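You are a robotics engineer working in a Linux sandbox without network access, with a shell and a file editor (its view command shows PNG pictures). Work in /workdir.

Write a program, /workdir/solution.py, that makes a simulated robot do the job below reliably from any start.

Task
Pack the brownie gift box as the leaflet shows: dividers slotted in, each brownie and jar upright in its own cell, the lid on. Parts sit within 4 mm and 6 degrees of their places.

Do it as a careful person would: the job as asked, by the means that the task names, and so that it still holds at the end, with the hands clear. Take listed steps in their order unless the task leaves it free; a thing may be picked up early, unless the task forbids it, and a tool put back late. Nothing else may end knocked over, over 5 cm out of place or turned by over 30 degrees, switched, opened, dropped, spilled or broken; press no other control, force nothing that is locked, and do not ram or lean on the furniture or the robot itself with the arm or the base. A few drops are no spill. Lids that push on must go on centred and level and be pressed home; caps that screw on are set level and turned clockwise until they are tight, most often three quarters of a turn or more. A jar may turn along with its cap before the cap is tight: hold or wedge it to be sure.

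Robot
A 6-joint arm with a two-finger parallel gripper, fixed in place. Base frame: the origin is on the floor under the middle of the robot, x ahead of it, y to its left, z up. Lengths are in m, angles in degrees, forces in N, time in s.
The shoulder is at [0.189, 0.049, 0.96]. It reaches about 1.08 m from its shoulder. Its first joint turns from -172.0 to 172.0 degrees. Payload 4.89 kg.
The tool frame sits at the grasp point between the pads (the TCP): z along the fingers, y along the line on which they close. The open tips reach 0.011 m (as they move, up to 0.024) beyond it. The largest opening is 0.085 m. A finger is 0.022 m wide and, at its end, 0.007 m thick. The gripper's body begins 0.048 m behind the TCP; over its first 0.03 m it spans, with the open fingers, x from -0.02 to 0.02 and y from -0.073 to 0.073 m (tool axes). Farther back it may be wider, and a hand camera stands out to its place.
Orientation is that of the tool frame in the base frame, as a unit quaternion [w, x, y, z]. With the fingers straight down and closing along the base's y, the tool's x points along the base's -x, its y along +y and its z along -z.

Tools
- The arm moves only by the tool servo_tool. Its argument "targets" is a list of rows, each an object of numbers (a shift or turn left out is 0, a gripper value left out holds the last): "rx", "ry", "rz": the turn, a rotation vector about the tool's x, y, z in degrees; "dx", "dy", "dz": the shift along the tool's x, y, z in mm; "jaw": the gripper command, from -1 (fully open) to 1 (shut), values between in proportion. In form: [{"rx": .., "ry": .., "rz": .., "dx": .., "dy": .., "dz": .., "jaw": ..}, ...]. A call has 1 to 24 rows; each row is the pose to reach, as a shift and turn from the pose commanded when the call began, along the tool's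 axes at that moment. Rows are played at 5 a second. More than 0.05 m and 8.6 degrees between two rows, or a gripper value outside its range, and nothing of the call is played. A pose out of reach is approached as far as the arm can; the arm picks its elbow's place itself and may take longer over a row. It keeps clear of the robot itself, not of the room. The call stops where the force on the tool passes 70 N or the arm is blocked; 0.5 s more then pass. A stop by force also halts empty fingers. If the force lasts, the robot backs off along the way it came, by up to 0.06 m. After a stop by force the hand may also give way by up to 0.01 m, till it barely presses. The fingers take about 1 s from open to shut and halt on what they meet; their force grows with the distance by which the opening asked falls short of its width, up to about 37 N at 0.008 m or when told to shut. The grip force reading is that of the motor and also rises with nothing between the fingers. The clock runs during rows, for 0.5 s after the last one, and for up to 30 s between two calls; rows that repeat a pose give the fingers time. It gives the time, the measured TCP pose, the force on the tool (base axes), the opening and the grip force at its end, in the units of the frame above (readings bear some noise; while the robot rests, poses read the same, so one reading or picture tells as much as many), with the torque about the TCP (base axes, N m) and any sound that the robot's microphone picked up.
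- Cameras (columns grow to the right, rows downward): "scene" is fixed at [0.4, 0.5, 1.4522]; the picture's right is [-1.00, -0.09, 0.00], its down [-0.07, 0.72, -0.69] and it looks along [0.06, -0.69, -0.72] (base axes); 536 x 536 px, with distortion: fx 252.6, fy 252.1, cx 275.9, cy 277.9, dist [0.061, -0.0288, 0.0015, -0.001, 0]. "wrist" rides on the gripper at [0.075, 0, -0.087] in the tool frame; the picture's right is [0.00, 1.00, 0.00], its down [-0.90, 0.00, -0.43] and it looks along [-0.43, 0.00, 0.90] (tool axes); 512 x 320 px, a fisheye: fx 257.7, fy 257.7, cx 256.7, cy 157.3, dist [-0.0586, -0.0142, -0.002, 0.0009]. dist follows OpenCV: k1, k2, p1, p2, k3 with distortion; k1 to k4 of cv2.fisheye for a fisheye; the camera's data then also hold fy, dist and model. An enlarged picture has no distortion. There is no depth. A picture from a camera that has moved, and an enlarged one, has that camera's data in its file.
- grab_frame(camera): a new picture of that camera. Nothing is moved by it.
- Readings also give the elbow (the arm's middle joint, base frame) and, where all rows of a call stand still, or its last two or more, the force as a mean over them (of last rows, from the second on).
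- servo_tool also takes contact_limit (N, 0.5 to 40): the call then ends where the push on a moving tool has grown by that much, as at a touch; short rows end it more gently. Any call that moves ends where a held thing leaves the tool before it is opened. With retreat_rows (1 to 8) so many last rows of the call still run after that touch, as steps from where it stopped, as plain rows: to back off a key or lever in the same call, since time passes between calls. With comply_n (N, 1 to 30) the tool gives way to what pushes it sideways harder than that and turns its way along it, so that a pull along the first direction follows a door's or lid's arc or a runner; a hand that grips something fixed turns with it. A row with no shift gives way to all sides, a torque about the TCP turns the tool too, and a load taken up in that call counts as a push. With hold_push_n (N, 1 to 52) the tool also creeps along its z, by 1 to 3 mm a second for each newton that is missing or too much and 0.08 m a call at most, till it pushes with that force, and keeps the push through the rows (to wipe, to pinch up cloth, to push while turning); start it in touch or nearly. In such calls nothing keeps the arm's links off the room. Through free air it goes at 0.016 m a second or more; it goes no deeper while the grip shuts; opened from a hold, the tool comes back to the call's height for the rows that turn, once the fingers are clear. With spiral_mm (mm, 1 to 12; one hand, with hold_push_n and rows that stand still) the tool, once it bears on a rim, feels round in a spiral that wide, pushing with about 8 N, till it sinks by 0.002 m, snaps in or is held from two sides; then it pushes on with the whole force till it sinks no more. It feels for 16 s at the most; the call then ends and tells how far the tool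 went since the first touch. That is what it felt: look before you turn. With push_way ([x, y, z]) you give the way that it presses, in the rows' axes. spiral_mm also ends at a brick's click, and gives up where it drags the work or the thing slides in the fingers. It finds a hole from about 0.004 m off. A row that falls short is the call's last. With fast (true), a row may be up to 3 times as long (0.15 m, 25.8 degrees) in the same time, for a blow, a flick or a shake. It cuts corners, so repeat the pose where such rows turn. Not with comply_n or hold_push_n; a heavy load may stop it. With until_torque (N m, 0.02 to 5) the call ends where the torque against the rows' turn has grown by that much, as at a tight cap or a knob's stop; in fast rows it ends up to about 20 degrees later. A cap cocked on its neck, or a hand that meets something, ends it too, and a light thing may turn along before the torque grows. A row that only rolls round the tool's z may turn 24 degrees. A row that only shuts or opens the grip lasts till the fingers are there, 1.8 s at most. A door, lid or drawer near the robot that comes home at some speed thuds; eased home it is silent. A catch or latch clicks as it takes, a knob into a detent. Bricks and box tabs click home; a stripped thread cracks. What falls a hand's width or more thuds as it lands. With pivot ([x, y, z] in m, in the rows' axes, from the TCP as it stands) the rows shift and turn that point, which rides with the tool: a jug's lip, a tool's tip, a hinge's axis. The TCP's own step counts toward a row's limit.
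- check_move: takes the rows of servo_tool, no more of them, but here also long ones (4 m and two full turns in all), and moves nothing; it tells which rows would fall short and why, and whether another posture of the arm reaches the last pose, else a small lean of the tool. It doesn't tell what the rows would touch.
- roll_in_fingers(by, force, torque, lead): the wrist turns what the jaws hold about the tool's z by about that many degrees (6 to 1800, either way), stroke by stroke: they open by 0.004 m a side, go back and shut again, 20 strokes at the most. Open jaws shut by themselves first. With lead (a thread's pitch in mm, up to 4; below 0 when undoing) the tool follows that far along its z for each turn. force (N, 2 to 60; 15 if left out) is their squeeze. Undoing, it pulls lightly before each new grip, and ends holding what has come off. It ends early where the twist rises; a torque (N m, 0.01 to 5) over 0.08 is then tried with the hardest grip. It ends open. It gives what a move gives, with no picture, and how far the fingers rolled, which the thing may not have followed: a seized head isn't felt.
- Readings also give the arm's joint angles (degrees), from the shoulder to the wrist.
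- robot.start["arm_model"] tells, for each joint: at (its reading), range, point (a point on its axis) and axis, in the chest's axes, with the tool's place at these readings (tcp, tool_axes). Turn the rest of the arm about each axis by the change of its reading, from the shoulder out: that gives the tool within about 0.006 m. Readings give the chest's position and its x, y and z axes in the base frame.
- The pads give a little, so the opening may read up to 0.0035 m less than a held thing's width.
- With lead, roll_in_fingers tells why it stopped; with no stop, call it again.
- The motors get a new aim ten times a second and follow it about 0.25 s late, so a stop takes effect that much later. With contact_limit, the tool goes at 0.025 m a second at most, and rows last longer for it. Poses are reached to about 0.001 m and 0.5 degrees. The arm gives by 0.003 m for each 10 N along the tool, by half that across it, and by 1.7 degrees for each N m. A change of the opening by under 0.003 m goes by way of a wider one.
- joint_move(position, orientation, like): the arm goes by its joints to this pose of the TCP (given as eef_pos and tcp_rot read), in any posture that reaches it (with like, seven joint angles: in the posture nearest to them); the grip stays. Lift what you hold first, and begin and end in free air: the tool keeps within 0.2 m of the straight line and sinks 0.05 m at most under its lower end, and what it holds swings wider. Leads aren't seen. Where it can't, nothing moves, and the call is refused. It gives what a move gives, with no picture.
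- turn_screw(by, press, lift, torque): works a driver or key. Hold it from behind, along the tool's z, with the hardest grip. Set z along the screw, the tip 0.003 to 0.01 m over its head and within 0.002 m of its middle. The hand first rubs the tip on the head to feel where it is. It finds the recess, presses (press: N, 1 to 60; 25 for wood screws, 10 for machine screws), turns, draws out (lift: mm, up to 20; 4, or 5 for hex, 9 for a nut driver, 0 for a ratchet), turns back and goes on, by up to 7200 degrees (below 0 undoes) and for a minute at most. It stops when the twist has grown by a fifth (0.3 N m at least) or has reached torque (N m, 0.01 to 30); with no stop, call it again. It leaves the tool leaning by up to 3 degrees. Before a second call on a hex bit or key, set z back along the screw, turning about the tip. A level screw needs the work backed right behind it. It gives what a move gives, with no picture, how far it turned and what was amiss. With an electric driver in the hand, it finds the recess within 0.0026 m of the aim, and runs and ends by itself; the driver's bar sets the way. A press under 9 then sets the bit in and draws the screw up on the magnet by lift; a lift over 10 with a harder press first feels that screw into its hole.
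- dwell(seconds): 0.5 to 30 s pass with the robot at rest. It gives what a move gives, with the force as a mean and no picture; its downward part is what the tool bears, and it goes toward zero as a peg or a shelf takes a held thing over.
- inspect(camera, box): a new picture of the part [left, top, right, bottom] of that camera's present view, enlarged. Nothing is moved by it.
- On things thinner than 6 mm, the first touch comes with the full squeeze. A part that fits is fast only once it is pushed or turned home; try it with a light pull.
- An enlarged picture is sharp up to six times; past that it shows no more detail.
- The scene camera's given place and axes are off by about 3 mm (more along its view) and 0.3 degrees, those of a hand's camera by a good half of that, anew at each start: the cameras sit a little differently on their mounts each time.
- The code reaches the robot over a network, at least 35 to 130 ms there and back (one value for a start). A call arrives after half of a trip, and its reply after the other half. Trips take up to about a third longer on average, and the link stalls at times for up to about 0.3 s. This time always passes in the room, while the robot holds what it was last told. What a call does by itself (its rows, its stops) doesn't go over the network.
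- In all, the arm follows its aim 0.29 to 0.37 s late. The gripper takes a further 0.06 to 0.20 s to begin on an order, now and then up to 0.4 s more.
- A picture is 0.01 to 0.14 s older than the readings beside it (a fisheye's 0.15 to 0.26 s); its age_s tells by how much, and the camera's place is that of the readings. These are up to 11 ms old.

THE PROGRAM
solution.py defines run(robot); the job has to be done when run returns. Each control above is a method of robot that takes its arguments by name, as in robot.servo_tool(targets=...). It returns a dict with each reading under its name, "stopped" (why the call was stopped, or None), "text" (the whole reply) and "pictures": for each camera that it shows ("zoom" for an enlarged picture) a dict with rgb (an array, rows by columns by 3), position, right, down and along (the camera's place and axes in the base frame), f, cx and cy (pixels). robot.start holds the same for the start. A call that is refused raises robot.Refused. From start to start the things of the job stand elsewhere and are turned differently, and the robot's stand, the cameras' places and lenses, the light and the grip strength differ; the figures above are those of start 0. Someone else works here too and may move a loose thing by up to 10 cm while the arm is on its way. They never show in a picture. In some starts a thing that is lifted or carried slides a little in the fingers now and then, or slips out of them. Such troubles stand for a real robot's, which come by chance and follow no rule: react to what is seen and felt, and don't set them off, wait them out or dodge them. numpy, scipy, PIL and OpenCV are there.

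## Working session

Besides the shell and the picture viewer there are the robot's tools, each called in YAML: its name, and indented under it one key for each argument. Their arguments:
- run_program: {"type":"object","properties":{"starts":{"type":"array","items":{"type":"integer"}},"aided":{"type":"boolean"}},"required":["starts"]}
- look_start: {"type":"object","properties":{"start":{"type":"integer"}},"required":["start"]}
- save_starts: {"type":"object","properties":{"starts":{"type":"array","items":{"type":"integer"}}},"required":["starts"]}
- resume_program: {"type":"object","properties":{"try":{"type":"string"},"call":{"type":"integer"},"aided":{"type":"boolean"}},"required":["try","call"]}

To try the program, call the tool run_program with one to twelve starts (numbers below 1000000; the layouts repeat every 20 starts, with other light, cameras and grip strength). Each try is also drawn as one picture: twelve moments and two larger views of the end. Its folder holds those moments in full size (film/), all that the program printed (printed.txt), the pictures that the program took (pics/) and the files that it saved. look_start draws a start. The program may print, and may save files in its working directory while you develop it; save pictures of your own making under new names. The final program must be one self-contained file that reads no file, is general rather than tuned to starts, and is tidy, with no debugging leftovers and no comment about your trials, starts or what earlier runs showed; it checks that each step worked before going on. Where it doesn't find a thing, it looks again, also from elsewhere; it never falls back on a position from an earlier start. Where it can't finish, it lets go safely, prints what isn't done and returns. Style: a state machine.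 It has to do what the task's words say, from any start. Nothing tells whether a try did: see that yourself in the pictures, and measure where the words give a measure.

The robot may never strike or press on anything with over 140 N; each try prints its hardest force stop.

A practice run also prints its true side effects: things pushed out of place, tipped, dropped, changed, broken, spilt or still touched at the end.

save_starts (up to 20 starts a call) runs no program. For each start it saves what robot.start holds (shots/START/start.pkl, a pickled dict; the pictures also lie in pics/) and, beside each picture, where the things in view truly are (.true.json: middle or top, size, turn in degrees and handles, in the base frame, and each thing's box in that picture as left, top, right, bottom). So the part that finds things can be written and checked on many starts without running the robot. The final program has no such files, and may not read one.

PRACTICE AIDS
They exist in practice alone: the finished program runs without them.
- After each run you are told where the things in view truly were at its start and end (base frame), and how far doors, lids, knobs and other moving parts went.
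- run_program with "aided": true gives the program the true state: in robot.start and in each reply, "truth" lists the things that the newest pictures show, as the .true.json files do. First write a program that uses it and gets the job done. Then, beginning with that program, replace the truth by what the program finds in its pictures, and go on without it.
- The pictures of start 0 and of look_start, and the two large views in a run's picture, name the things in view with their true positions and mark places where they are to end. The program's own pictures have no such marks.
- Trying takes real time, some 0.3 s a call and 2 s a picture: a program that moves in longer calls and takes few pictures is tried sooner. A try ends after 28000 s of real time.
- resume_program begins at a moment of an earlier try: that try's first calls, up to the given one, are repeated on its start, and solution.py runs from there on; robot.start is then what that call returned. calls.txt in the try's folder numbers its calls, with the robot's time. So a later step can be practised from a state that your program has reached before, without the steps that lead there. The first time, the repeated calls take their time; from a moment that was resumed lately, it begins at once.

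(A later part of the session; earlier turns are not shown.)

run_program:
  starts: [120,121,143,124,126,127,128,129,130,137]

```text
start 120: the program ran to its end; ended at 478 s after 411 calls; force stops 0; side effects: none; picture: runs/059_start120/film.png
truly, at the start (base frame, m): long gold divider middle [0.525, 0.299, 0.762], turned 18.0 degrees; long gold divider middle [0.536, 0.265, 0.762], turned 18.0 degrees; short gold divider middle [0.548, 0.231, 0.762], turned 18.0 degrees; short gold divider middle [0.559, 0.197, 0.762], turned 18.0 degrees; short gold divider middle [0.571, 0.163, 0.762], turned 18.0 degrees; toffee sauce jar middle [0.389, -0.162, 0.757], turned -148.0 degrees; toffee sauce jar middle [0.425, -0.285, 0.761], turned -151.0 degrees; toffee brownie middle [0.655, -0.217, 0.761], turned -133.0 degrees; toffee brownie middle [0.807, -0.428, 0.755], turned 157.0 degrees; toffee brownie middle [0.382, -0.364, 0.755], turned 13.0 degrees; toffee brownie middle [0.589, -0.415, 0.761], turned 42.0 degrees; pistachio brownie middle [0.466, -0.19, 0.76], turned -30.0 degrees; pistachio brownie middle [0.681, -0.089, 0.757], turned -4.0 degrees; raspberry brownie middle [0.629, -0.314, 0.761], turned -23.0 degrees; raspberry brownie middle [0.708, 0.093, 0.755], turned -98.0 degrees; blondie middle [0.73, -0.267, 0.761], turned -101.0 degrees
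truly, at the end (base frame, m): long gold divider middle [0.536, -0.041, 0.765], turned 90.0 degrees; long gold divider middle [0.586, -0.041, 0.765], turned 90.0 degrees; short gold divider middle [0.561, -0.041, 0.765], turned 0.0 degrees; short gold divider middle [0.561, -0.091, 0.765], turned 0.0 degrees; short gold divider middle [0.562, 0.009, 0.765], turned 0.0 degrees; toffee sauce jar middle [0.562, -0.065, 0.765], turned -147.0 degrees; toffee sauce jar middle [0.561, -0.018, 0.765], turned -153.0 degrees; toffee brownie middle [0.511, -0.066, 0.763], turned -90.0 degrees; toffee brownie middle [0.894, -0.448, 0.755], turned 156.0 degrees; toffee brownie middle [0.611, -0.015, 0.763], turned -1.0 degrees; toffee brownie middle [0.56, 0.035, 0.763], turned 0.0 degrees; pistachio brownie middle [0.466, -0.19, 0.76], turned -30.0 degrees; pistachio brownie middle [0.681, -0.089, 0.757], turned -4.0 degrees; raspberry brownie middle [0.629, -0.314, 0.761], turned -23.0 degrees; raspberry brownie middle [0.708, 0.093, 0.755], turned -98.0 degrees; blondie middle [0.73, -0.267, 0.761], turned -101.0 degrees
Not done: toffee brownie, pistachio brownie, pistachio brownie, raspberry brownie, raspberry brownie, blondie, blondie, lid

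start 121: the program ran to its end; ended at 754 s after 603 calls; force stops 0; side effects: none; picture: runs/059_start121/film.png
truly, at the start (base frame, m): long gold divider middle [0.682, 0.172, 0.762], turned -5.0 degrees; long gold divider middle [0.679, 0.136, 0.762], turned -5.0 degrees; short gold divider middle [0.676, 0.1, 0.762], turned -5.0 degrees; short gold divider middle [0.673, 0.065, 0.762], turned -5.0 degrees; short gold divider middle [0.669, 0.029, 0.762], turned -5.0 degrees; toffee sauce jar middle [0.694, -0.498, 0.763], turned 4.0 degrees; toffee sauce jar middle [0.572, -0.303, 0.76], turned 134.0 degrees; toffee brownie middle [0.731, -0.337, 0.761], turned 180.0 degrees; toffee brownie middle [0.536, -0.473, 0.755], turned 115.0 degrees; toffee brownie middle [0.55, -0.033, 0.755], turned 139.0 degrees; toffee brownie middle [0.772, -0.569, 0.755], turned -94.0 degrees; pistachio brownie middle [0.659, -0.294, 0.76], turned -104.0 degrees; pistachio brownie middle [0.854, -0.378, 0.761], turned -39.0 degrees; raspberry brownie middle [0.716, -0.425, 0.761], turned 84.0 degrees; raspberry brownie middle [0.952, -0.541, 0.755], turned 85.0 degrees; blondie middle [0.847, -0.048, 0.755], turned -143.0 degrees
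truly, at the end (base frame, m): long gold divider middle [0.685, -0.141, 0.765], turned -90.0 degrees; long gold divider middle [0.735, -0.14, 0.765], turned -90.0 degrees; short gold divider middle [0.71, -0.14, 0.765], turned 0.0 degrees; short gold divider middle [0.711, -0.191, 0.765], turned 1.0 degrees; short gold divider middle [0.71, -0.091, 0.765], turned 0.0 degrees; toffee sauce jar middle [0.711, -0.166, 0.765], turned 12.0 degrees; toffee sauce jar middle [0.71, -0.115, 0.765], turned 135.0 degrees; toffee brownie middle [0.759, -0.115, 0.763], turned -177.0 degrees; toffee brownie middle [0.662, -0.167, 0.763], turned 92.0 degrees; toffee brownie middle [0.71, -0.066, 0.763], turned 91.0 degrees; toffee brownie middle [0.71, -0.215, 0.763], turned -86.0 degrees; pistachio brownie middle [0.661, -0.117, 0.763], turned -179.0 degrees; pistachio brownie middle [0.76, -0.165, 0.763], turned 1.0 degrees; raspberry brownie middle [0.759, -0.065, 0.763], turned 92.0 degrees; raspberry brownie middle [0.662, -0.218, 0.763], turned -178.0 degrees; blondie middle [0.658, -0.068, 0.763], turned 179.0 degrees
The box is packed and its lid is on.

start 143: the program ran to its end; ended at 722 s after 820 calls; force stops 0; side effects: none; picture: runs/059_start143/film.png
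truly, at the start (base frame, m): long gold divider middle [0.525, -0.157, 0.762], turned -59.0 degrees; long gold divider middle [0.494, -0.175, 0.762], turned -59.0 degrees; short gold divider middle [0.463, -0.193, 0.762], turned -59.0 degrees; short gold divider middle [0.432, -0.212, 0.762], turned -59.0 degrees; short gold divider middle [0.401, -0.23, 0.762], turned -59.0 degrees; toffee sauce jar middle [0.104, -0.397, 0.757], turned -53.0 degrees; toffee sauce jar middle [0.076, -0.568, 0.763], turned -157.0 degrees; toffee brownie middle [0.022, -0.661, 0.761], turned 12.0 degrees; toffee brownie middle [0.058, -0.749, 0.759], turned 26.0 degrees; toffee brownie middle [-0.097, -0.575, 0.755], turned -96.0 degrees; toffee brownie middle [0.163, -0.546, 0.761], turned 86.0 degrees; pistachio brownie middle [0.029, -0.481, 0.758], turned 108.0 degrees; pistachio brownie middle [0.201, -0.896, 0.755], turned -152.0 degrees; raspberry brownie middle [-0.052, -0.519, 0.755], turned 149.0 degrees; raspberry brownie middle [0.321, -0.613, 0.755], turned 144.0 degrees; blondie middle [0.235, -0.709, 0.761], turned -80.0 degrees
truly, at the end (base frame, m): long gold divider middle [0.279, -0.408, 0.765], turned -135.0 degrees; long gold divider middle [0.314, -0.444, 0.765], turned -135.0 degrees; short gold divider middle [0.261, -0.461, 0.765], turned -45.0 degrees; short gold divider middle [0.332, -0.391, 0.765], turned -45.0 degrees; toffee sauce jar middle [0.314, -0.409, 0.765], turned -55.0 degrees; toffee sauce jar middle [0.278, -0.442, 0.765], turned -157.0 degrees; toffee brownie middle [0.351, -0.443, 0.763], turned 45.0 degrees; toffee brownie middle [0.349, -0.371, 0.763], turned 46.0 degrees; toffee brownie middle [0.243, -0.476, 0.763], turned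 -44.0 degrees; toffee brownie middle [0.244, -0.408, 0.763], turned 46.0 degrees; pistachio brownie middle [0.314, -0.479, 0.763], turned 46.0 degrees; pistachio brownie middle [0.279, -0.373, 0.763], turned 136.0 degrees; raspberry brownie middle [0.208, -0.445, 0.763], turned 135.0 degrees; raspberry brownie middle [0.386, -0.408, 0.763], turned 135.0 degrees; blondie middle [0.315, -0.338, 0.763], turned -43.0 degrees; blondie middle [0.28, -0.513, 0.763], turned -135.0 degrees
The box is packed and its lid is on.

start 124: the program ran to its end; ended at 949 s after 782 calls; force stops 0; side effects: none; picture: runs/059_start124/film.png
truly, at the start (base frame, m): long gold divider middle [0.666, 0.308, 0.762], turned -19.0 degrees; long gold divider middle [0.654, 0.274, 0.762], turned -19.0 degrees; short gold divider middle [0.642, 0.24, 0.762], turned -19.0 degrees; short gold divider middle [0.631, 0.206, 0.762], turned -19.0 degrees; short gold divider middle [0.619, 0.172, 0.762], turned -19.0 degrees; toffee sauce jar middle [0.761, -0.434, 0.761], turned 105.0 degrees; toffee sauce jar middle [0.506, -0.164, 0.757], turned -80.0 degrees; toffee brownie middle [0.481, -0.295, 0.755], turned -51.0 degrees; toffee brownie middle [0.666, -0.252, 0.761], turned 180.0 degrees; toffee brownie middle [0.603, -0.322, 0.761], turned -108.0 degrees; toffee brownie middle [0.505, -0.418, 0.755], turned 46.0 degrees; pistachio brownie middle [0.811, -0.354, 0.761], turned -7.0 degrees; pistachio brownie middle [0.917, -0.429, 0.755], turned 79.0 degrees; raspberry brownie middle [0.718, -0.332, 0.761], turned 28.0 degrees; raspberry brownie middle [0.632, -0.457, 0.755], turned -117.0 degrees; blondie middle [0.821, 0.046, 0.755], turned -23.0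 degrees
truly, at the end (base frame, m): long gold divider middle [0.636, -0.04, 0.765], turned -90.0 degrees; long gold divider middle [0.686, -0.04, 0.765], turned -90.0 degrees; short gold divider middle [0.661, -0.039, 0.765], turned 0.0 degrees; short gold divider middle [0.661, -0.09, 0.765], turned 180.0 degrees; short gold divider middle [0.661, 0.01, 0.765], turned 0.0 degrees; toffee sauce jar middle [0.66, -0.065, 0.765], turned 109.0 degrees; toffee sauce jar middle [0.663, -0.015, 0.765], turned -78.0 degrees; toffee brownie middle [0.661, 0.035, 0.763], turned 0.0 degrees; toffee brownie middle [0.709, -0.015, 0.763], turned -180.0 degrees; toffee brownie middle [0.611, -0.065, 0.763], turned -90.0 degrees; toffee brownie middle [0.661, -0.114, 0.763], turned 0.0 degrees; pistachio brownie middle [0.711, -0.066, 0.763], turned -1.0 degrees; pistachio brownie middle [0.612, -0.016, 0.763], turned 0.0 degrees; raspberry brownie middle [0.71, 0.034, 0.763], turned 0.0 degrees; raspberry brownie middle [0.611, -0.115, 0.763], turned -89.0 degrees; blondie middle [0.711, -0.115, 0.763], turned 0.0 degrees
The box is packed and its lid is on.

start 126: the program ran to its end; ended at 741 s after 634 calls; force stops 0; side effects: none; picture: runs/059_start126/film.png
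truly, at the start (base frame, m): long gold divider middle [0.612, 0.129, 0.762], turned 1.0 degrees; long gold divider middle [0.613, 0.093, 0.762], turned 1.0 degrees; short gold divider middle [0.614, 0.057, 0.762], turned 1.0 degrees; short gold divider middle [0.615, 0.021, 0.762], turned 1.0 degrees; short gold divider middle [0.616, -0.015, 0.762], turned 1.0 degrees; toffee sauce jar middle [0.518, -0.169, 0.757], turned -98.0 degrees; toffee sauce jar middle [0.66, -0.572, 0.763], turned -79.0 degrees; toffee brownie middle [0.55, -0.586, 0.759], turned 17.0 degrees; toffee brownie middle [0.491, -0.233, 0.755], turned -19.0 degrees; toffee brownie middle [0.528, -0.335, 0.758], turned 96.0 degrees; toffee brownie middle [0.478, -0.526, 0.755], turned 93.0 degrees; pistachio brownie middle [0.489, -0.437, 0.755], turned 1.0 degrees; pistachio brownie middle [0.829, -0.54, 0.761], turned 93.0 degrees; raspberry brownie middle [0.655, -0.446, 0.761], turned 8.0 degrees; raspberry brownie middle [0.752, -0.338, 0.76], turned 140.0 degrees; blondie middle [0.888, -0.606, 0.755], turned -164.0 degrees
truly, at the end (base frame, m): long gold divider middle [0.634, -0.189, 0.765], turned 90.0 degrees; long gold divider middle [0.684, -0.189, 0.765], turned 90.0 degrees; short gold divider middle [0.659, -0.239, 0.765], turned 0.0 degrees; short gold divider middle [0.659, -0.14, 0.765], turned 0.0 degrees; toffee sauce jar middle [0.66, -0.215, 0.765], turned -101.0 degrees; toffee sauce jar middle [0.66, -0.165, 0.765], turned -80.0 degrees; toffee brownie middle [0.658, -0.266, 0.763], turned -1.0 degrees; toffee brownie middle [0.661, -0.114, 0.763], turned -90.0 degrees; toffee brownie middle [0.609, -0.214, 0.763], turned 91.0 degrees; toffee brownie middle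 [0.709, -0.165, 0.763], turned 90.0 degrees; pistachio brownie middle [0.71, -0.216, 0.763], turned 2.0 degrees; pistachio brownie middle [0.61, -0.163, 0.763], turned 90.0 degrees; raspberry brownie middle [0.71, -0.115, 0.763], turned 0.0 degrees; raspberry brownie middle [0.608, -0.263, 0.763], turned 180.0 degrees; blondie middle [0.612, -0.115, 0.763], turned 179.0 degrees; blondie middle [0.71, -0.266, 0.763], turned 0.0 degrees
The box is packed and its lid is on.

start 127: the program ran to its end; ended at 746 s after 605 calls; force stops 0; side effects: none; picture: runs/059_start127/film.png
truly, at the start (base frame, m): long gold divider middle [0.446, 0.215, 0.762], turned -2.0 degrees; long gold divider middle [0.444, 0.179, 0.762], turned -2.0 degrees; short gold divider middle [0.443, 0.143, 0.762], turned -2.0 degrees; short gold divider middle [0.442, 0.107, 0.762], turned -2.0 degrees; short gold divider middle [0.44, 0.071, 0.762], turned -2.0 degrees; toffee sauce jar middle [0.345, -0.179, 0.757], turned -33.0 degrees; toffee sauce jar middle [0.567, -0.243, 0.762], turned -67.0 degrees; toffee brownie middle [0.532, -0.503, 0.755], turned 18.0 degrees; toffee brownie middle [0.349, -0.497, 0.755], turned -169.0 degrees; toffee brownie middle [0.344, -0.256, 0.755], turned 13.0 degrees; toffee brownie middle [0.498, -0.395, 0.761], turned 143.0 degrees; pistachio brownie middle [0.505, -0.258, 0.761], turned 80.0 degrees; pistachio brownie middle [0.654, -0.522, 0.755], turned 70.0 degrees; raspberry brownie middle [0.648, -0.441, 0.761], turned 61.0 degrees; raspberry brownie middle [0.456, -0.471, 0.761], turned 28.0 degrees; blondie middle [0.368, -0.341, 0.759], turned 61.0 degrees
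truly, at the end (base frame, m): long gold divider middle [0.485, -0.091, 0.765], turned -90.0 degrees; long gold divider middle [0.535, -0.091, 0.765], turned -90.0 degrees; short gold divider middle [0.51, -0.091, 0.765], turned 0.0 degrees; short gold divider middle [0.51, -0.141, 0.765], turned 0.0 degrees; short gold divider middle [0.51, -0.041, 0.765], turned 0.0 degrees; toffee sauce jar middle [0.509, -0.065, 0.765], turned -33.0 degrees; toffee sauce jar middle [0.51, -0.116, 0.765], turned -68.0 degrees; toffee brownie middle [0.51, -0.016, 0.763], turned 1.0 degrees; toffee brownie middle [0.512, -0.166, 0.763], turned -180.0 degrees; toffee brownie middle [0.56, -0.067, 0.763], turned 0.0 degrees; toffee brownie middle [0.46, -0.117, 0.763], turned 178.0 degrees; pistachio brownie middle [0.559, -0.115, 0.763], turned 90.0 degrees; pistachio brownie middle [0.459, -0.067, 0.763], turned 0.0 degrees; raspberry brownie middle [0.461, -0.168, 0.763], turned 90.0 degrees; raspberry brownie middle [0.561, -0.016, 0.763], turned -2.0 degrees; blondie middle [0.459, -0.016, 0.763], turned 90.0 degrees
The box is packed and its lid is on.

start 128: the program ran to its end; ended at 716 s after 594 calls; force stops 0; side effects: none; picture: runs/059_start128/film.png
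truly, at the start (base frame, m): long gold divider middle [0.66, 0.21, 0.762], turned -25.0 degrees; long gold divider middle [0.645, 0.178, 0.762], turned -25.0 degrees; short gold divider middle [0.63, 0.145, 0.762], turned -25.0 degrees; short gold divider middle [0.615, 0.113, 0.762], turned -25.0 degrees; short gold divider middle [0.599, 0.08, 0.762], turned -25.0 degrees; toffee sauce jar middle [0.519, -0.519, 0.76], turned 1.0 degrees; toffee sauce jar middle [0.825, -0.531, 0.762], turned 71.0 degrees; toffee brownie middle [0.722, -0.355, 0.761], turned 177.0 degrees; toffee brownie middle [0.536, -0.22, 0.757], turned 7.0 degrees; toffee brownie middle [0.722, -0.453, 0.761], turned 48.0 degrees; toffee brownie middle [0.513, -0.3, 0.758], turned 26.0 degrees; pistachio brownie middle [0.804, -0.135, 0.755], turned -92.0 degrees; pistachio brownie middle [0.645, -0.568, 0.755], turned -105.0 degrees; raspberry brownie middle [0.82, -0.25, 0.755], turned 39.0 degrees; raspberry brownie middle [0.825, -0.362, 0.761], turned 85.0 degrees; blondie middle [0.753, -0.554, 0.758], turned 136.0 degrees
truly, at the end (base frame, m): long gold divider middle [0.636, -0.141, 0.765], turned -90.0 degrees; long gold divider middle [0.686, -0.141, 0.765], turned -90.0 degrees; short gold divider middle [0.662, -0.141, 0.765], turned 0.0 degrees; short gold divider middle [0.661, -0.191, 0.765], turned 0.0 degrees; short gold divider middle [0.661, -0.091, 0.765], turned 0.0 degrees; toffee sauce jar middle [0.661, -0.116, 0.765], turned 1.0 degrees; toffee sauce jar middle [0.662, -0.165, 0.765], turned 68.0 degrees; toffee brownie middle [0.711, -0.116, 0.763], turned -180.0 degrees; toffee brownie middle [0.611, -0.166, 0.763], turned 0.0 degrees; toffee brownie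 middle [0.66, -0.217, 0.763], turned 0.0 degrees; toffee brownie middle [0.661, -0.067, 0.763], turned 90.0 degrees; pistachio brownie middle [0.711, -0.166, 0.763], turned -90.0 degrees; pistachio brownie middle [0.612, -0.117, 0.763], turned 180.0 degrees; raspberry brownie middle [0.611, -0.217, 0.763], turned 0.0 degrees; raspberry brownie middle [0.711, -0.067, 0.763], turned 90.0 degrees; blondie middle [0.611, -0.066, 0.763], turned 87.0 degrees
The box is packed and its lid is on.

start 129: the program ran to its end; ended at 755 s after 610 calls; force stops 0; side effects: none; picture: runs/059_start129/film.png
truly, at the start (base frame, m): long gold divider middle [0.603, 0.23, 0.762], turned 14.0 degrees; long gold divider middle [0.612, 0.195, 0.762], turned 14.0 degrees; short gold divider middle [0.621, 0.16, 0.762], turned 14.0 degrees; short gold divider middle [0.63, 0.125, 0.762], turned 14.0 degrees; short gold divider middle [0.639, 0.09, 0.762], turned 14.0 degrees; toffee sauce jar middle [0.516, -0.206, 0.757], turned -175.0 degrees; toffee sauce jar middle [0.505, -0.065, 0.757], turned 130.0 degrees; toffee brownie middle [0.779, -0.26, 0.761], turned 43.0 degrees; toffee brownie middle [0.603, -0.368, 0.761], turned 48.0 degrees; toffee brownie middle [0.492, -0.496, 0.755], turned 13.0 degrees; toffee brownie middle [0.598, -0.515, 0.755], turned -103.0 degrees; pistachio brownie middle [0.827, -0.108, 0.755], turned 60.0 degrees; pistachio brownie middle [0.68, -0.52, 0.755], turned 73.0 degrees; raspberry brownie middle [0.49, -0.364, 0.755], turned -179.0 degrees; raspberry brownie middle [0.828, -0.186, 0.755], turned -2.0 degrees; blondie middle [0.827, -0.374, 0.761], turned 13.0 degrees
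truly, at the end (base frame, m): long gold divider middle [0.635, -0.091, 0.765], turned 90.0 degrees; long gold divider middle [0.685, -0.091, 0.765], turned 90.0 degrees; short gold divider middle [0.66, -0.141, 0.765], turned 0.0 degrees; short gold divider middle [0.661, -0.041, 0.765], turned 0.0 degrees; toffee sauce jar middle [0.66, -0.066, 0.765], turned -175.0 degrees; toffee sauce jar middle [0.659, -0.116, 0.765], turned 135.0 degrees; toffee brownie middle [0.611, -0.115, 0.763], turned -2.0 degrees; toffee brownie middle [0.711, -0.066, 0.763], turned 90.0 degrees; toffee brownie middle [0.66, -0.016, 0.763], turned -1.0 degrees; toffee brownie middle [0.659, -0.166, 0.763], turned -90.0 degrees; pistachio brownie middle [0.709, -0.117, 0.763], turned 90.0 degrees; pistachio brownie middle [0.61, -0.066, 0.763], turned -180.0 degrees; raspberry brownie middle [0.711, -0.016, 0.763], turned -179.0 degrees; raspberry brownie middle [0.609, -0.165, 0.763], turned 1.0 degrees; blondie middle [0.711, -0.167, 0.763], turned 0.0 degrees; blondie middle [0.612, -0.015, 0.763], turned -180.0 degrees
The box is packed and its lid is on.

start 130: the program ran to its end; ended at 672 s after 556 calls; force stops 0; side effects: none; picture: runs/059_start130/film.png
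truly, at the start (base frame, m): long gold divider middle [0.502, 0.288, 0.762], turned -14.0 degrees; long gold divider middle [0.493, 0.254, 0.762], turned -14.0 degrees; short gold divider middle [0.484, 0.219, 0.762], turned -14.0 degrees; short gold divider middle [0.475, 0.184, 0.762], turned -14.0 degrees; short gold divider middle [0.466, 0.149, 0.762], turned -14.0 degrees; toffee sauce jar middle [0.423, -0.075, 0.757], turned -71.0 degrees; toffee sauce jar middle [0.401, -0.237, 0.757], turned 17.0 degrees; toffee brownie middle [0.53, -0.348, 0.761], turned -173.0 degrees; toffee brownie middle [0.719, -0.408, 0.761], turned 174.0 degrees; toffee brownie middle [0.401, -0.349, 0.755], turned 79.0 degrees; toffee brownie middle [0.477, -0.453, 0.758], turned 146.0 degrees; pistachio brownie middle [0.565, -0.194, 0.761], turned 37.0 degrees; pistachio brownie middle [0.432, -0.15, 0.757], turned -151.0 degrees; raspberry brownie middle [0.601, -0.364, 0.761], turned 4.0 degrees; raspberry brownie middle [0.495, -0.25, 0.761], turned 74.0 degrees; blondie middle [0.624, -0.457, 0.755], turned 101.0 degrees
truly, at the end (base frame, m): long gold divider middle [0.536, -0.039, 0.765], turned -90.0 degrees; long gold divider middle [0.586, -0.039, 0.765], turned -90.0 degrees; short gold divider middle [0.561, -0.039, 0.765], turned 0.0 degrees; short gold divider middle [0.561, -0.09, 0.765], turned 0.0 degrees; short gold divider middle [0.56, 0.011, 0.765], turned 0.0 degrees; toffee sauce jar middle [0.561, -0.017, 0.765], turned -71.0 degrees; toffee sauce jar middle [0.562, -0.064, 0.765], turned 14.0 degrees; toffee brownie middle [0.612, -0.013, 0.763], turned 179.0 degrees; toffee brownie middle [0.562, 0.036, 0.763], turned -178.0 degrees; toffee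 brownie middle [0.511, -0.064, 0.763], turned 91.0 degrees; toffee brownie middle [0.56, -0.113, 0.763], turned -179.0 degrees; pistachio brownie middle [0.512, -0.015, 0.763], turned -1.0 degrees; pistachio brownie middle [0.612, -0.065, 0.763], turned 178.0 degrees; raspberry brownie middle [0.61, 0.036, 0.763], turned 0.0 degrees; raspberry brownie middle [0.511, -0.116, 0.763], turned 89.0 degrees; blondie middle [0.51, 0.036, 0.763], turned 90.0 degrees
The box is packed and its lid is on.

start 137: the program ran to its end; ended at 682 s after 593 calls; force stops 0; side effects: none; picture: runs/059_start137/film.png
truly, at the start (base frame, m): long gold divider middle [0.536, 0.297, 0.762], turned 20.0 degrees; long gold divider middle [0.548, 0.263, 0.762], turned 20.0 degrees; short gold divider middle [0.56, 0.229, 0.762], turned 20.0 degrees; short gold divider middle [0.572, 0.195, 0.762], turned 20.0 degrees; short gold divider middle [0.585, 0.161, 0.762], turned 20.0 degrees; toffee sauce jar middle [0.758, -0.026, 0.757], turned 91.0 degrees; toffee sauce jar middle [0.597, -0.281, 0.763], turned -179.0 degrees; toffee brownie middle [0.686, -0.468, 0.755], turned 31.0 degrees; toffee brownie middle [0.445, -0.142, 0.755], turned 124.0 degrees; toffee brownie middle [0.556, -0.469, 0.755], turned -22.0 degrees; toffee brownie middle [0.683, -0.304, 0.761], turned -103.0 degrees; pistachio brownie middle [0.69, -0.365, 0.761], turned -90.0 degrees; pistachio brownie middle [0.456, -0.24, 0.757], turned 149.0 degrees; raspberry brownie middle [0.476, -0.393, 0.759], turned 14.0 degrees; raspberry brownie middle [0.77, -0.214, 0.761], turned -39.0 degrees; blondie middle [0.771, -0.111, 0.755], turned -28.0 degrees
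truly, at the end (base frame, m): long gold divider middle [0.586, -0.041, 0.765], turned 90.0 degrees; long gold divider middle [0.636, -0.041, 0.765], turned 90.0 degrees; short gold divider middle [0.611, -0.041, 0.765], turned 0.0 degrees; short gold divider middle [0.611, -0.092, 0.765], turned 0.0 degrees; short gold divider middle [0.61, 0.008, 0.765], turned 0.0 degrees; toffee sauce jar middle [0.61, -0.018, 0.765], turned 91.0 degrees; toffee sauce jar middle [0.611, -0.068, 0.765], turned -178.0 degrees; toffee brownie middle [0.61, -0.115, 0.763], turned 3.0 degrees; toffee brownie middle [0.662, -0.017, 0.763], turned 90.0 degrees; toffee brownie middle [0.609, 0.035, 0.763], turned 3.0 degrees; toffee brownie middle [0.561, -0.067, 0.763], turned 180.0 degrees; pistachio brownie middle [0.661, -0.067, 0.763], turned -90.0 degrees; pistachio brownie middle [0.562, -0.018, 0.763], turned 177.0 degrees; raspberry brownie middle [0.661, 0.033, 0.763], turned 0.0 degrees; raspberry brownie middle [0.561, -0.117, 0.763], turned 0.0 degrees; blondie middle [0.561, 0.032, 0.763], turned 1.0 degrees
The box is packed and its lid is on.
```

```bash
cd /workdir; cat ends.py; python ends.py 059; ls runs/059_start120; ls runs/059_start120/pics | wc -l; tail -120 runs/059_start120/calls.txt | cut -c1-110 | awk 'NR%1==0' | grep -v check_move | tail -70
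```

```text
import sys,glob,os,re,cv2,numpy as np; from dev import sheet; from PIL import Image
ims=[]
num=lambda p:int(re.match(r'\d+',os.path.basename(p)).group())
rd=lambda p,s:cv2.resize(np.array(Image.open(p).convert('RGB')),(s,s),interpolation=cv2.INTER_AREA)
for r in sorted(glob.glob(f'runs/{sys.argv[1]}*')):
    film=sorted(glob.glob(r+'/film/*.png'),key=num); pics=sorted(glob.glob(r+'/pics/*.png'),key=num)
    im=np.hstack([rd(film[0],270),rd(film[-1],270),rd(pics[-1],270)]).copy(); cv2.putText(im,r.split('start')[1],(5,22),0,.8,(255,0,0),2); ims.append(im)
sheet(ims,'v/a.png',2,1)
calls.txt
film
film.png
pics
printed.txt
solution.py
148
294 359.3 s servo_tool
295 359.4 s inspect
300 363.2 s servo_tool
301 363.2 s inspect
306 366.8 s servo_tool
307 368.9 s servo_tool
308 370.5 s servo_tool
309 372.2 s servo_tool
311 376.0 s servo_tool
312 376.1 s inspect
313 378.0 s servo_tool
314 380.3 s servo_tool
315 382.8 s servo_tool
316 384.9 s servo_tool
317 384.9 s inspect
318 386.7 s servo_tool
319 387.5 s servo_tool
322 389.6 s servo_tool
323 389.6 s inspect
324 389.7 s inspect
327 394.2 s servo_tool
328 394.3 s inspect
334 399.5 s servo_tool
335 399.6 s inspect
338 402.6 s servo_tool
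339 404.6 s servo_tool
340 406.3 s servo_tool
341 408.0 s servo_tool
342 410.2 s servo_tool
346 412.6 s servo_tool
347 412.7 s inspect
348 416.5 s servo_tool
351 418.5 s servo_tool
352 418.6 s inspect
354 423.6 s servo_tool
359 425.2 s servo_tool
360 425.2 s inspect
361 428.7 s servo_tool
364 430.1 s servo_tool
365 430.2 s inspect
366 433.7 s servo_tool
369 435.1 s servo_tool
370 435.2 s inspect
371 438.5 s servo_tool
374 440.0 s servo_tool
375 440.0 s inspect
376 443.3 s servo_tool
381 444.8 s servo_tool
382 444.9 s inspect
384 450.1 s servo_tool
387 451.7 s servo_tool
388 451.8 s inspect
390 456.9 s servo_tool
393 458.3 s servo_tool
394 458.4 s inspect
396 463.5 s servo_tool
399 465.0 s servo_tool
400 465.1 s inspect
402 470.2 s servo_tool
407 471.8 s servo_tool
408 471.9 s inspect
410 476.8 s servo_tool
411 478.1 s servo_tool
```

View /workdir/runs/059_start120/film.png

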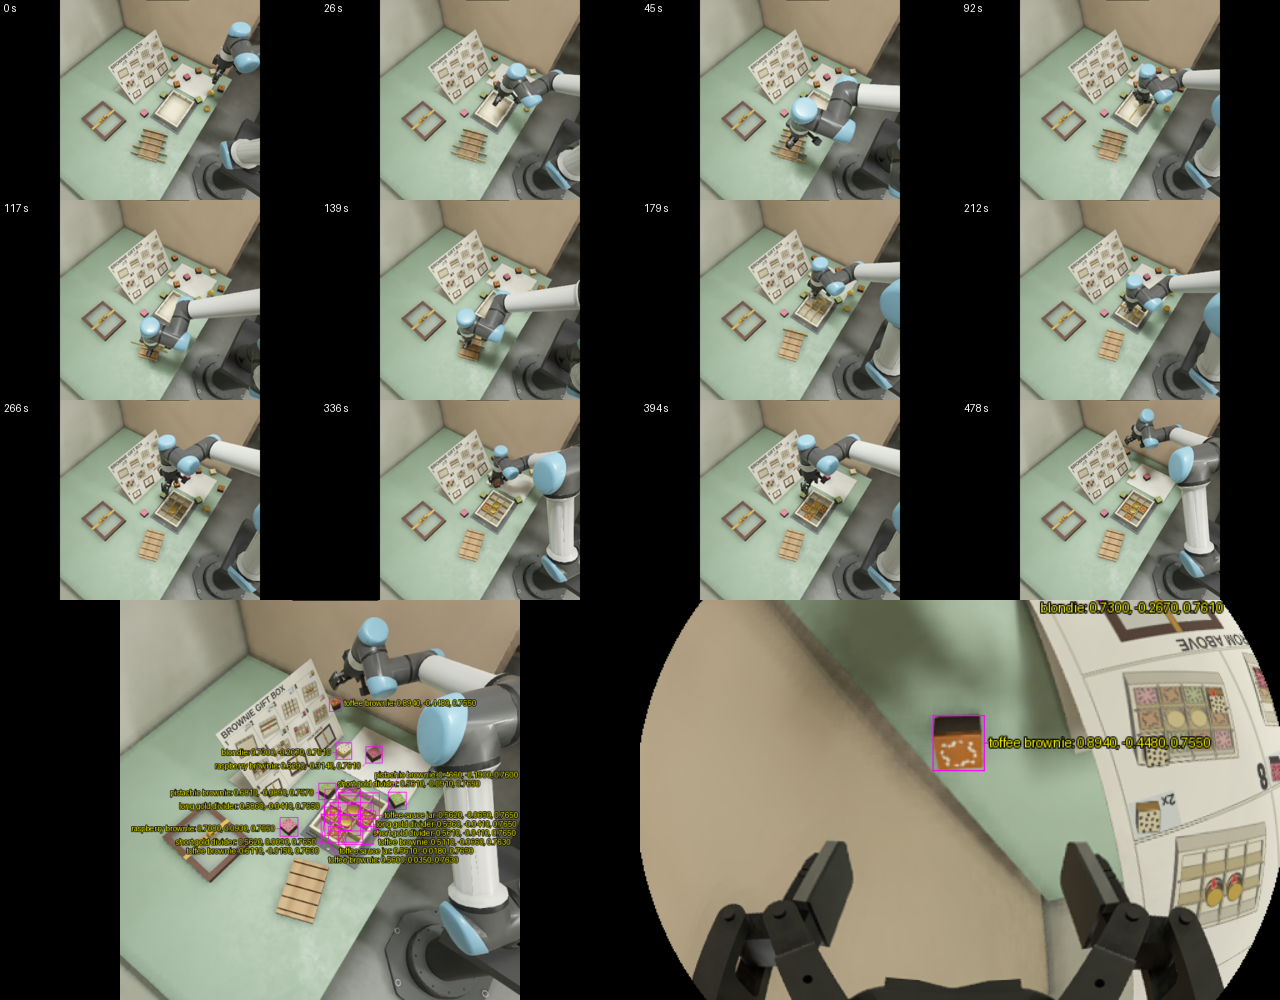

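```bash
cd /workdir; cat rep.sh lg.sh build.sh; cat src/05_dbg.py; cat src/55_room.py
```

```text
#!/bin/bash
# rep.sh run-prefix : setbacks, nudges, tamps
for r in runs/$1*; do echo "== $r: centre $(grep -c '^centre' $r/log.txt) square $(grep -c '^square' $r/log.txt) noreach $(grep -c NOREACH $r/log.txt) tamp $(grep -c '^tamp' $r/log.txt) level $(grep -c '^level' $r/log.txt) minroute $(grep route $r/log.txt | awk '{print $2}' | sort -n | head -3 | tr '\n' ' ')"; grep SETBACK $r/log.txt | cut -c9-130; done
#!/bin/bash
d=$(ls -d runs/$1* | tail -1); echo $d
grep -E '^(grasp|search|set_aside|give_up|finish|scan_box) .*#|SETBACK|STAGED|lodged|patch|SEAT|toppled' $d/log.txt | grep -v 'staged drop' | sed -E 's/ +/ /g; s/^(grasp|search|set_aside|scan_box) [a-z]+ #/\1#/; s/ None \[.*//; s/\] \[.*/]/; s/the fingers did not close on the part/NOCLOSE/; s/SETBACK [0-9.]+/SB/' | awk '/STAGED/{printf "\n"} {printf "%s | ", $0} END{print ""}' | cut -c1-${2:-700}
#!/bin/bash
# build.sh [main]: development build
cd /workdir; cat src/10_geom.py src/05_dbg.py $(ls src/[2-9]*.py) $1 > solution.py; cp solution.py t_core.py
class DBG:
    import pickle as _p
    n=0; ncall=0; tag=''; quiet=False
    @staticmethod
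    def call(arm,batch,options):
        r=arm.reply; e=inv(batch[-1])@arm.tool
        sol=arm.kinematics.solve(arm.tool)
        dj=np.abs(sol[0]-r['joint angles']).max() if sol else -1
        DBG.log(f"    t{r['time']} n{len(batch)} {np.round(arm.tool[:3,3]*1000,1)} err{np.round((arm.tool[:3,3]-batch[-1][:3,3])*1000,1)} F{r.get('mean force',r['contact_force'])} T{r['ft_torque']} w{r['grip_width']*1000:.1f} g{r['finger_force']}",options or '',f'DJ{dj:.1f} {r["joint angles"]} {np.round(sol[0],1) if sol else 0}' if dj>2 or dj<0 else '',r['stopped'] or '',{k:v for k,v in r.items() if k not in DBG.known} or '')
    known=('mean force','stopped','text','time','eef_pos','tcp_rot','contact_force','ft_torque','grip_width','finger_force','joint angles','elbow',"joints allow a turn about the tool's z of",'chest position','chest axes','truth','pictures')
    @staticmethod
    def view(arm,view,picture):
        DBG.n+=1
        d={k:v for k,v in picture.items() if k!='rgb'}
        with open('views.pkl','ab') as f: DBG._p.dump(dict(n=DBG.n,pic=d,correction=arm.correction,opening=arm.opening,tag=DBG.tag,time=arm.reply['time'],key=int(view.rgb.astype(int).sum()),truth=arm.reply.get('truth')),f)
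        view.n=DBG.n
        DBG.log(f"    view {DBG.n} {DBG.tag}")
    class Count:
        def __init__(s,r): s.r=r; s.start=r.start; s.Refused=r.Refused
        def __getattr__(s,n):
            f=getattr(s.r,n)
            def g(**k):
                out=f(**k)
                if n!='check_move' or DBG.count_checks: DBG.ncall+=1
                return out
            return g
    count_checks=True
    @staticmethod
    def snap(p,name):
        import copy
        d={k:v for k,v in p.__dict__.items() if k not in('robot','arm','room','views','fallback','overview') and not callable(v)}
        strip=lambda q:(type(q).__name__,q.kind,q.pose) if isinstance(q,Part) else [strip(x) for x in q] if isinstance(q,list) else q
        def flat(q):
            if isinstance(q,Part): return ('PART',type(q).__name__,q.kind,q.pose)
            if isinstance(q,Block): return ('BLOCK',q.frame,q.half)
            if isinstance(q,Hold): return ('HOLD',*q)
            if isinstance(q,list): return [flat(x) for x in q]
            if isinstance(q,dict): return {k:flat(x) for k,x in q.items()}
            return q
        a=p.arm
        with open('states.pkl','ab') as f: DBG._p.dump(flat(dict(call=DBG.ncall,state=name,p=d,room=dict(parts=p.room.parts,fixtures=p.room.fixtures,hub=p.room.hub),arm=dict(correction=a.correction,offsets=a.offsets,aim=a.aim,jaw=a.jaw,landings=a.landings))),f)
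    @staticmethod
    def restore(robot,run,call,state=None):
        import glob,re,types
        def back(q):
            if isinstance(q,tuple) and q and isinstance(q[0],str):
                if q[0]=='PART': return globals()[q[1]](q[2],q[3])
                if q[0]=='BLOCK': return Block(q[1],q[2])
                if q[0]=='HOLD': return Hold(*q[1:])
            if isinstance(q,list): return [back(x) for x in q]
            if isinstance(q,dict): return {k:back(x) for k,x in q.items()}
            return q
        with open(f'/workdir/runs/{run}/states.pkl','rb') as f:
            while True:
                s=DBG._p.load(f)
                if s['call']==call and state in(None,s['state']): break
        s=back(s); n=int(re.search(r'start(\d+)',run).group(1))
        st=DBG._p.load(open(f'/workdir/runs/{run}/start.pkl','rb'))
        p=Packer(types.SimpleNamespace(start=st,Refused=KeyError)); DBG.ncall=call
        if robot: p.robot=p.arm.robot=DBG.Count(robot); p.arm.reply=robot.start
        p.__dict__.update(s['p']); p.room.__dict__.update(s['room']); p.arm.__dict__.update(s['arm']); p.fallback=p.recover
        p.room.parts=[p.part if p.part is not None and type(q) is type(p.part) and np.allclose(q.pose,p.part.pose) else q for q in p.room.parts]
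        DBG.save('start',st); DBG.save('box',(p.box,p.arm.correction))
        return p,getattr(p,s['state'])
    @staticmethod
    def save(name,obj):
        with open(name+'.pkl','wb') as f: DBG._p.dump(obj,f)
    @staticmethod
    def log(*a):
        with open('log.txt','a') as f: print(*a,file=f)
    @staticmethod
    def P(T): return f'{np.round(T[:3,3]*1000,1)} {np.round(rotvec(T),1)}'
    @staticmethod
    def seat(*a): DBG.log('SEAT',*a)
    @staticmethod
    def say(*a,**k): DBG.log(*a); print(*a,**k)
np.set_printoptions(suppress=True)

HOVER = 70 * MM


def sighting(target, distance, yaw, slant, bearing):
    """The tool pose from which the camera sees `target` at `slant` from the vertical, along the
    heading `yaw`, and at `bearing` from the fingers' direction."""
    ray = np.array([-np.sin(np.radians(bearing)), 0, np.cos(np.radians(bearing))])
    return (shift(*target) @ turn(z=yaw) @ FINGERS_DOWN @ turn(y=bearing - slant)
            @ shift(*-(CAMERA_MOUNT[:3, 3] + distance * ray)))


class Room:
    """What the hand and the arm must keep clear of: fixtures, as blocks by name, and loose parts."""

    AMPLE, ENOUGH = 30 * MM, 20 * MM

    def __init__(self, arm):
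        self.arm, self.fixtures, self.parts = arm, {}, []
        self.misses = []  # tool poses at which the fingers got no hold
        self.hub = shift(*arm.tool[:3, 3])

    def blocks(self, skip=()):
        things = [*self.fixtures.items(), *((part, part.blocks) for part in self.parts)]
        return [block for thing, own in things if thing not in skip for block in own]

    def gaps(self, tool, skin, blocks, slack):
        """The gap to each block at this pose, up to AMPLE; -1 if a joint has less than `slack` left."""
        solved = self.arm.kinematics.solve(tool)
        if solved is None or self.arm.kinematics.slack(solved[0]) < slack:
            return np.full(len(blocks) + 1, -1.0)
        _, centres, radii = solved
        points = apply(tool, skin)
        middle = points.mean(0)
        spheres = np.vstack([middle, centres])
        radii = np.append(np.linalg.norm(points - middle, axis=1).max(), radii)
        gaps = [self.AMPLE]
        for block in blocks:
            rough = block.distance(spheres) - radii
            if rough[0] < self.AMPLE:
                rough[0] = block.distance(points).min()
            gaps.append(min(rough.min(), self.AMPLE))
        return np.array(gaps)

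    def clearance(self, tool, skin, skip=()):
        return self.gaps(tool, skin, self.blocks(skip), 12).min()

    def exits(self, tool):
        """Ways from a pose into the open: up, back toward the robot, or to the hub above the box."""
        x, y, z = (inv(self.hub) @ tool)[:3, 3]
        upright = turn(z=swing_twist(tool @ FINGERS_DOWN)[1]) @ FINGERS_DOWN
        ways = [[tool]]
        for height in (0, 0.1):
            up, back = (pose(tool[:3, :3], apply(self.hub, (depth, y, max(z, height)))) for depth in (x, min(x, 0)))
            hub = shift(*apply(self.hub, (0, 0, height))) @ upright
            level = pose(tool[:3, :3], apply(self.hub, (min(x, 0), y, z)))
            ways += [[tool, up], [tool, back], [tool, up, back], [tool, hub], [tool, up, hub], [tool, level]]
        return ways

    def route(self, start, goal, skin, skip=()):
        """The shortest route that keeps well clear, or else the clearest, as (gap, waypoints).
        A block that is near at either end may stay as near for a little of the way."""
        blocks, legs = self.blocks(skip), {}
        ends = [(tool, self.gaps(tool, skin, blocks, -9).clip(-0.03)) for tool in (start, goal)]

        def leg_gap(a, b, least):
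            gap = self.ENOUGH
            for tool in self.arm.line(a, b, 20 * MM):
                gaps = self.gaps(tool, skin, blocks, 3)
                excused = np.minimum(*(near - 2 * MM + 0.15 * travel(tool, end) for end, near in ends))
                gap = gaps[gaps < excused].min(initial=gap)
                if gap <= least:
                    break
            return gap

        routes = [out + home[::-1] for out in self.exits(start) for home in self.exits(goal)]
        best = (3 * MM, None)
        for route in sorted(routes, key=lambda route: sum(travel(a, b) + 0.01 for a, b in zip(route, route[1:]))):
            gap = self.ENOUGH
            for a, b in zip(route, route[1:]):
                key = a.tobytes() + b.tobytes()
                if gap > best[0] and key not in legs:
                    legs[key] = leg_gap(a, b, best[0])
                gap = min(gap, legs.get(key, gap))
            if gap > best[0] and self.arm.reaches(*route[1:]):
                best = (gap, route[1:])
            if best[0] >= self.ENOUGH:
                break
        return best

    def reachable(self, *tools):
        upright = turn(z=swing_twist(tools[0] @ FINGERS_DOWN)[1]) @ FINGERS_DOWN
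        return self.arm.reaches(shift(*self.hub[:3, 3]) @ upright, *tools)

    def roomiest(self, tools, skin, skip=()):
        """The first of these poses that has room to spare, or else the one with the most."""
        best_gap, best = 0, tools[0]
        for tool in tools:
            gap = self.clearance(tool, skin, skip)
            if gap > best_gap and self.reachable(tool):
                best_gap, best = gap, tool
            if best_gap >= self.ENOUGH:
                break
        return best

    def plan_grasp(self, part):
        """The most upright hold on a part that leaves room, as (cost, hold); None if there is none."""
        now = swing_twist(self.arm.aim @ FINGERS_DOWN)[1] - heading(part.pose)
        best_gap, best, reachable = 0, None, {}
        for cost, hold in sorted((hold.cost + abs(wrap(hold.yaw - now)) / 200, hold) for hold in part.holds()):
            tool, skin, way = part.pose @ hold.tool(), hand_skin(hold.opening), (hold.yaw, hold.tilt, hold.roll)
            gap = self.clearance(tool, skin, [part]) if reachable.get(way, lean(tool) > 122) else 0
            if any(travel(tool, miss) < 15 * MM for miss in self.misses):
                gap = min(gap, 0.1 * MM)
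            if gap > best_gap and all(block.distance(apply(tool, skin)).min() > MM for block in part.blocks):
                gap = min(gap, self.clearance(part.approach(tool, HOVER), skin, [part]))
                if gap > best_gap:
                    reachable[way] = self.reachable(part.approach(tool, HOVER), tool)
                    best_gap, best = (gap + 0.2 * MM, (cost, hold)) if reachable[way] else (best_gap, best)
            if best and best_gap > 6 * MM - cost * 0.3 * MM:
                break
        DBG.log('      plan', part.kind, round(best_gap * 1000, 1), best and tuple(round(float(v), 3) for v in best[1]))  # DBG
        return best
```

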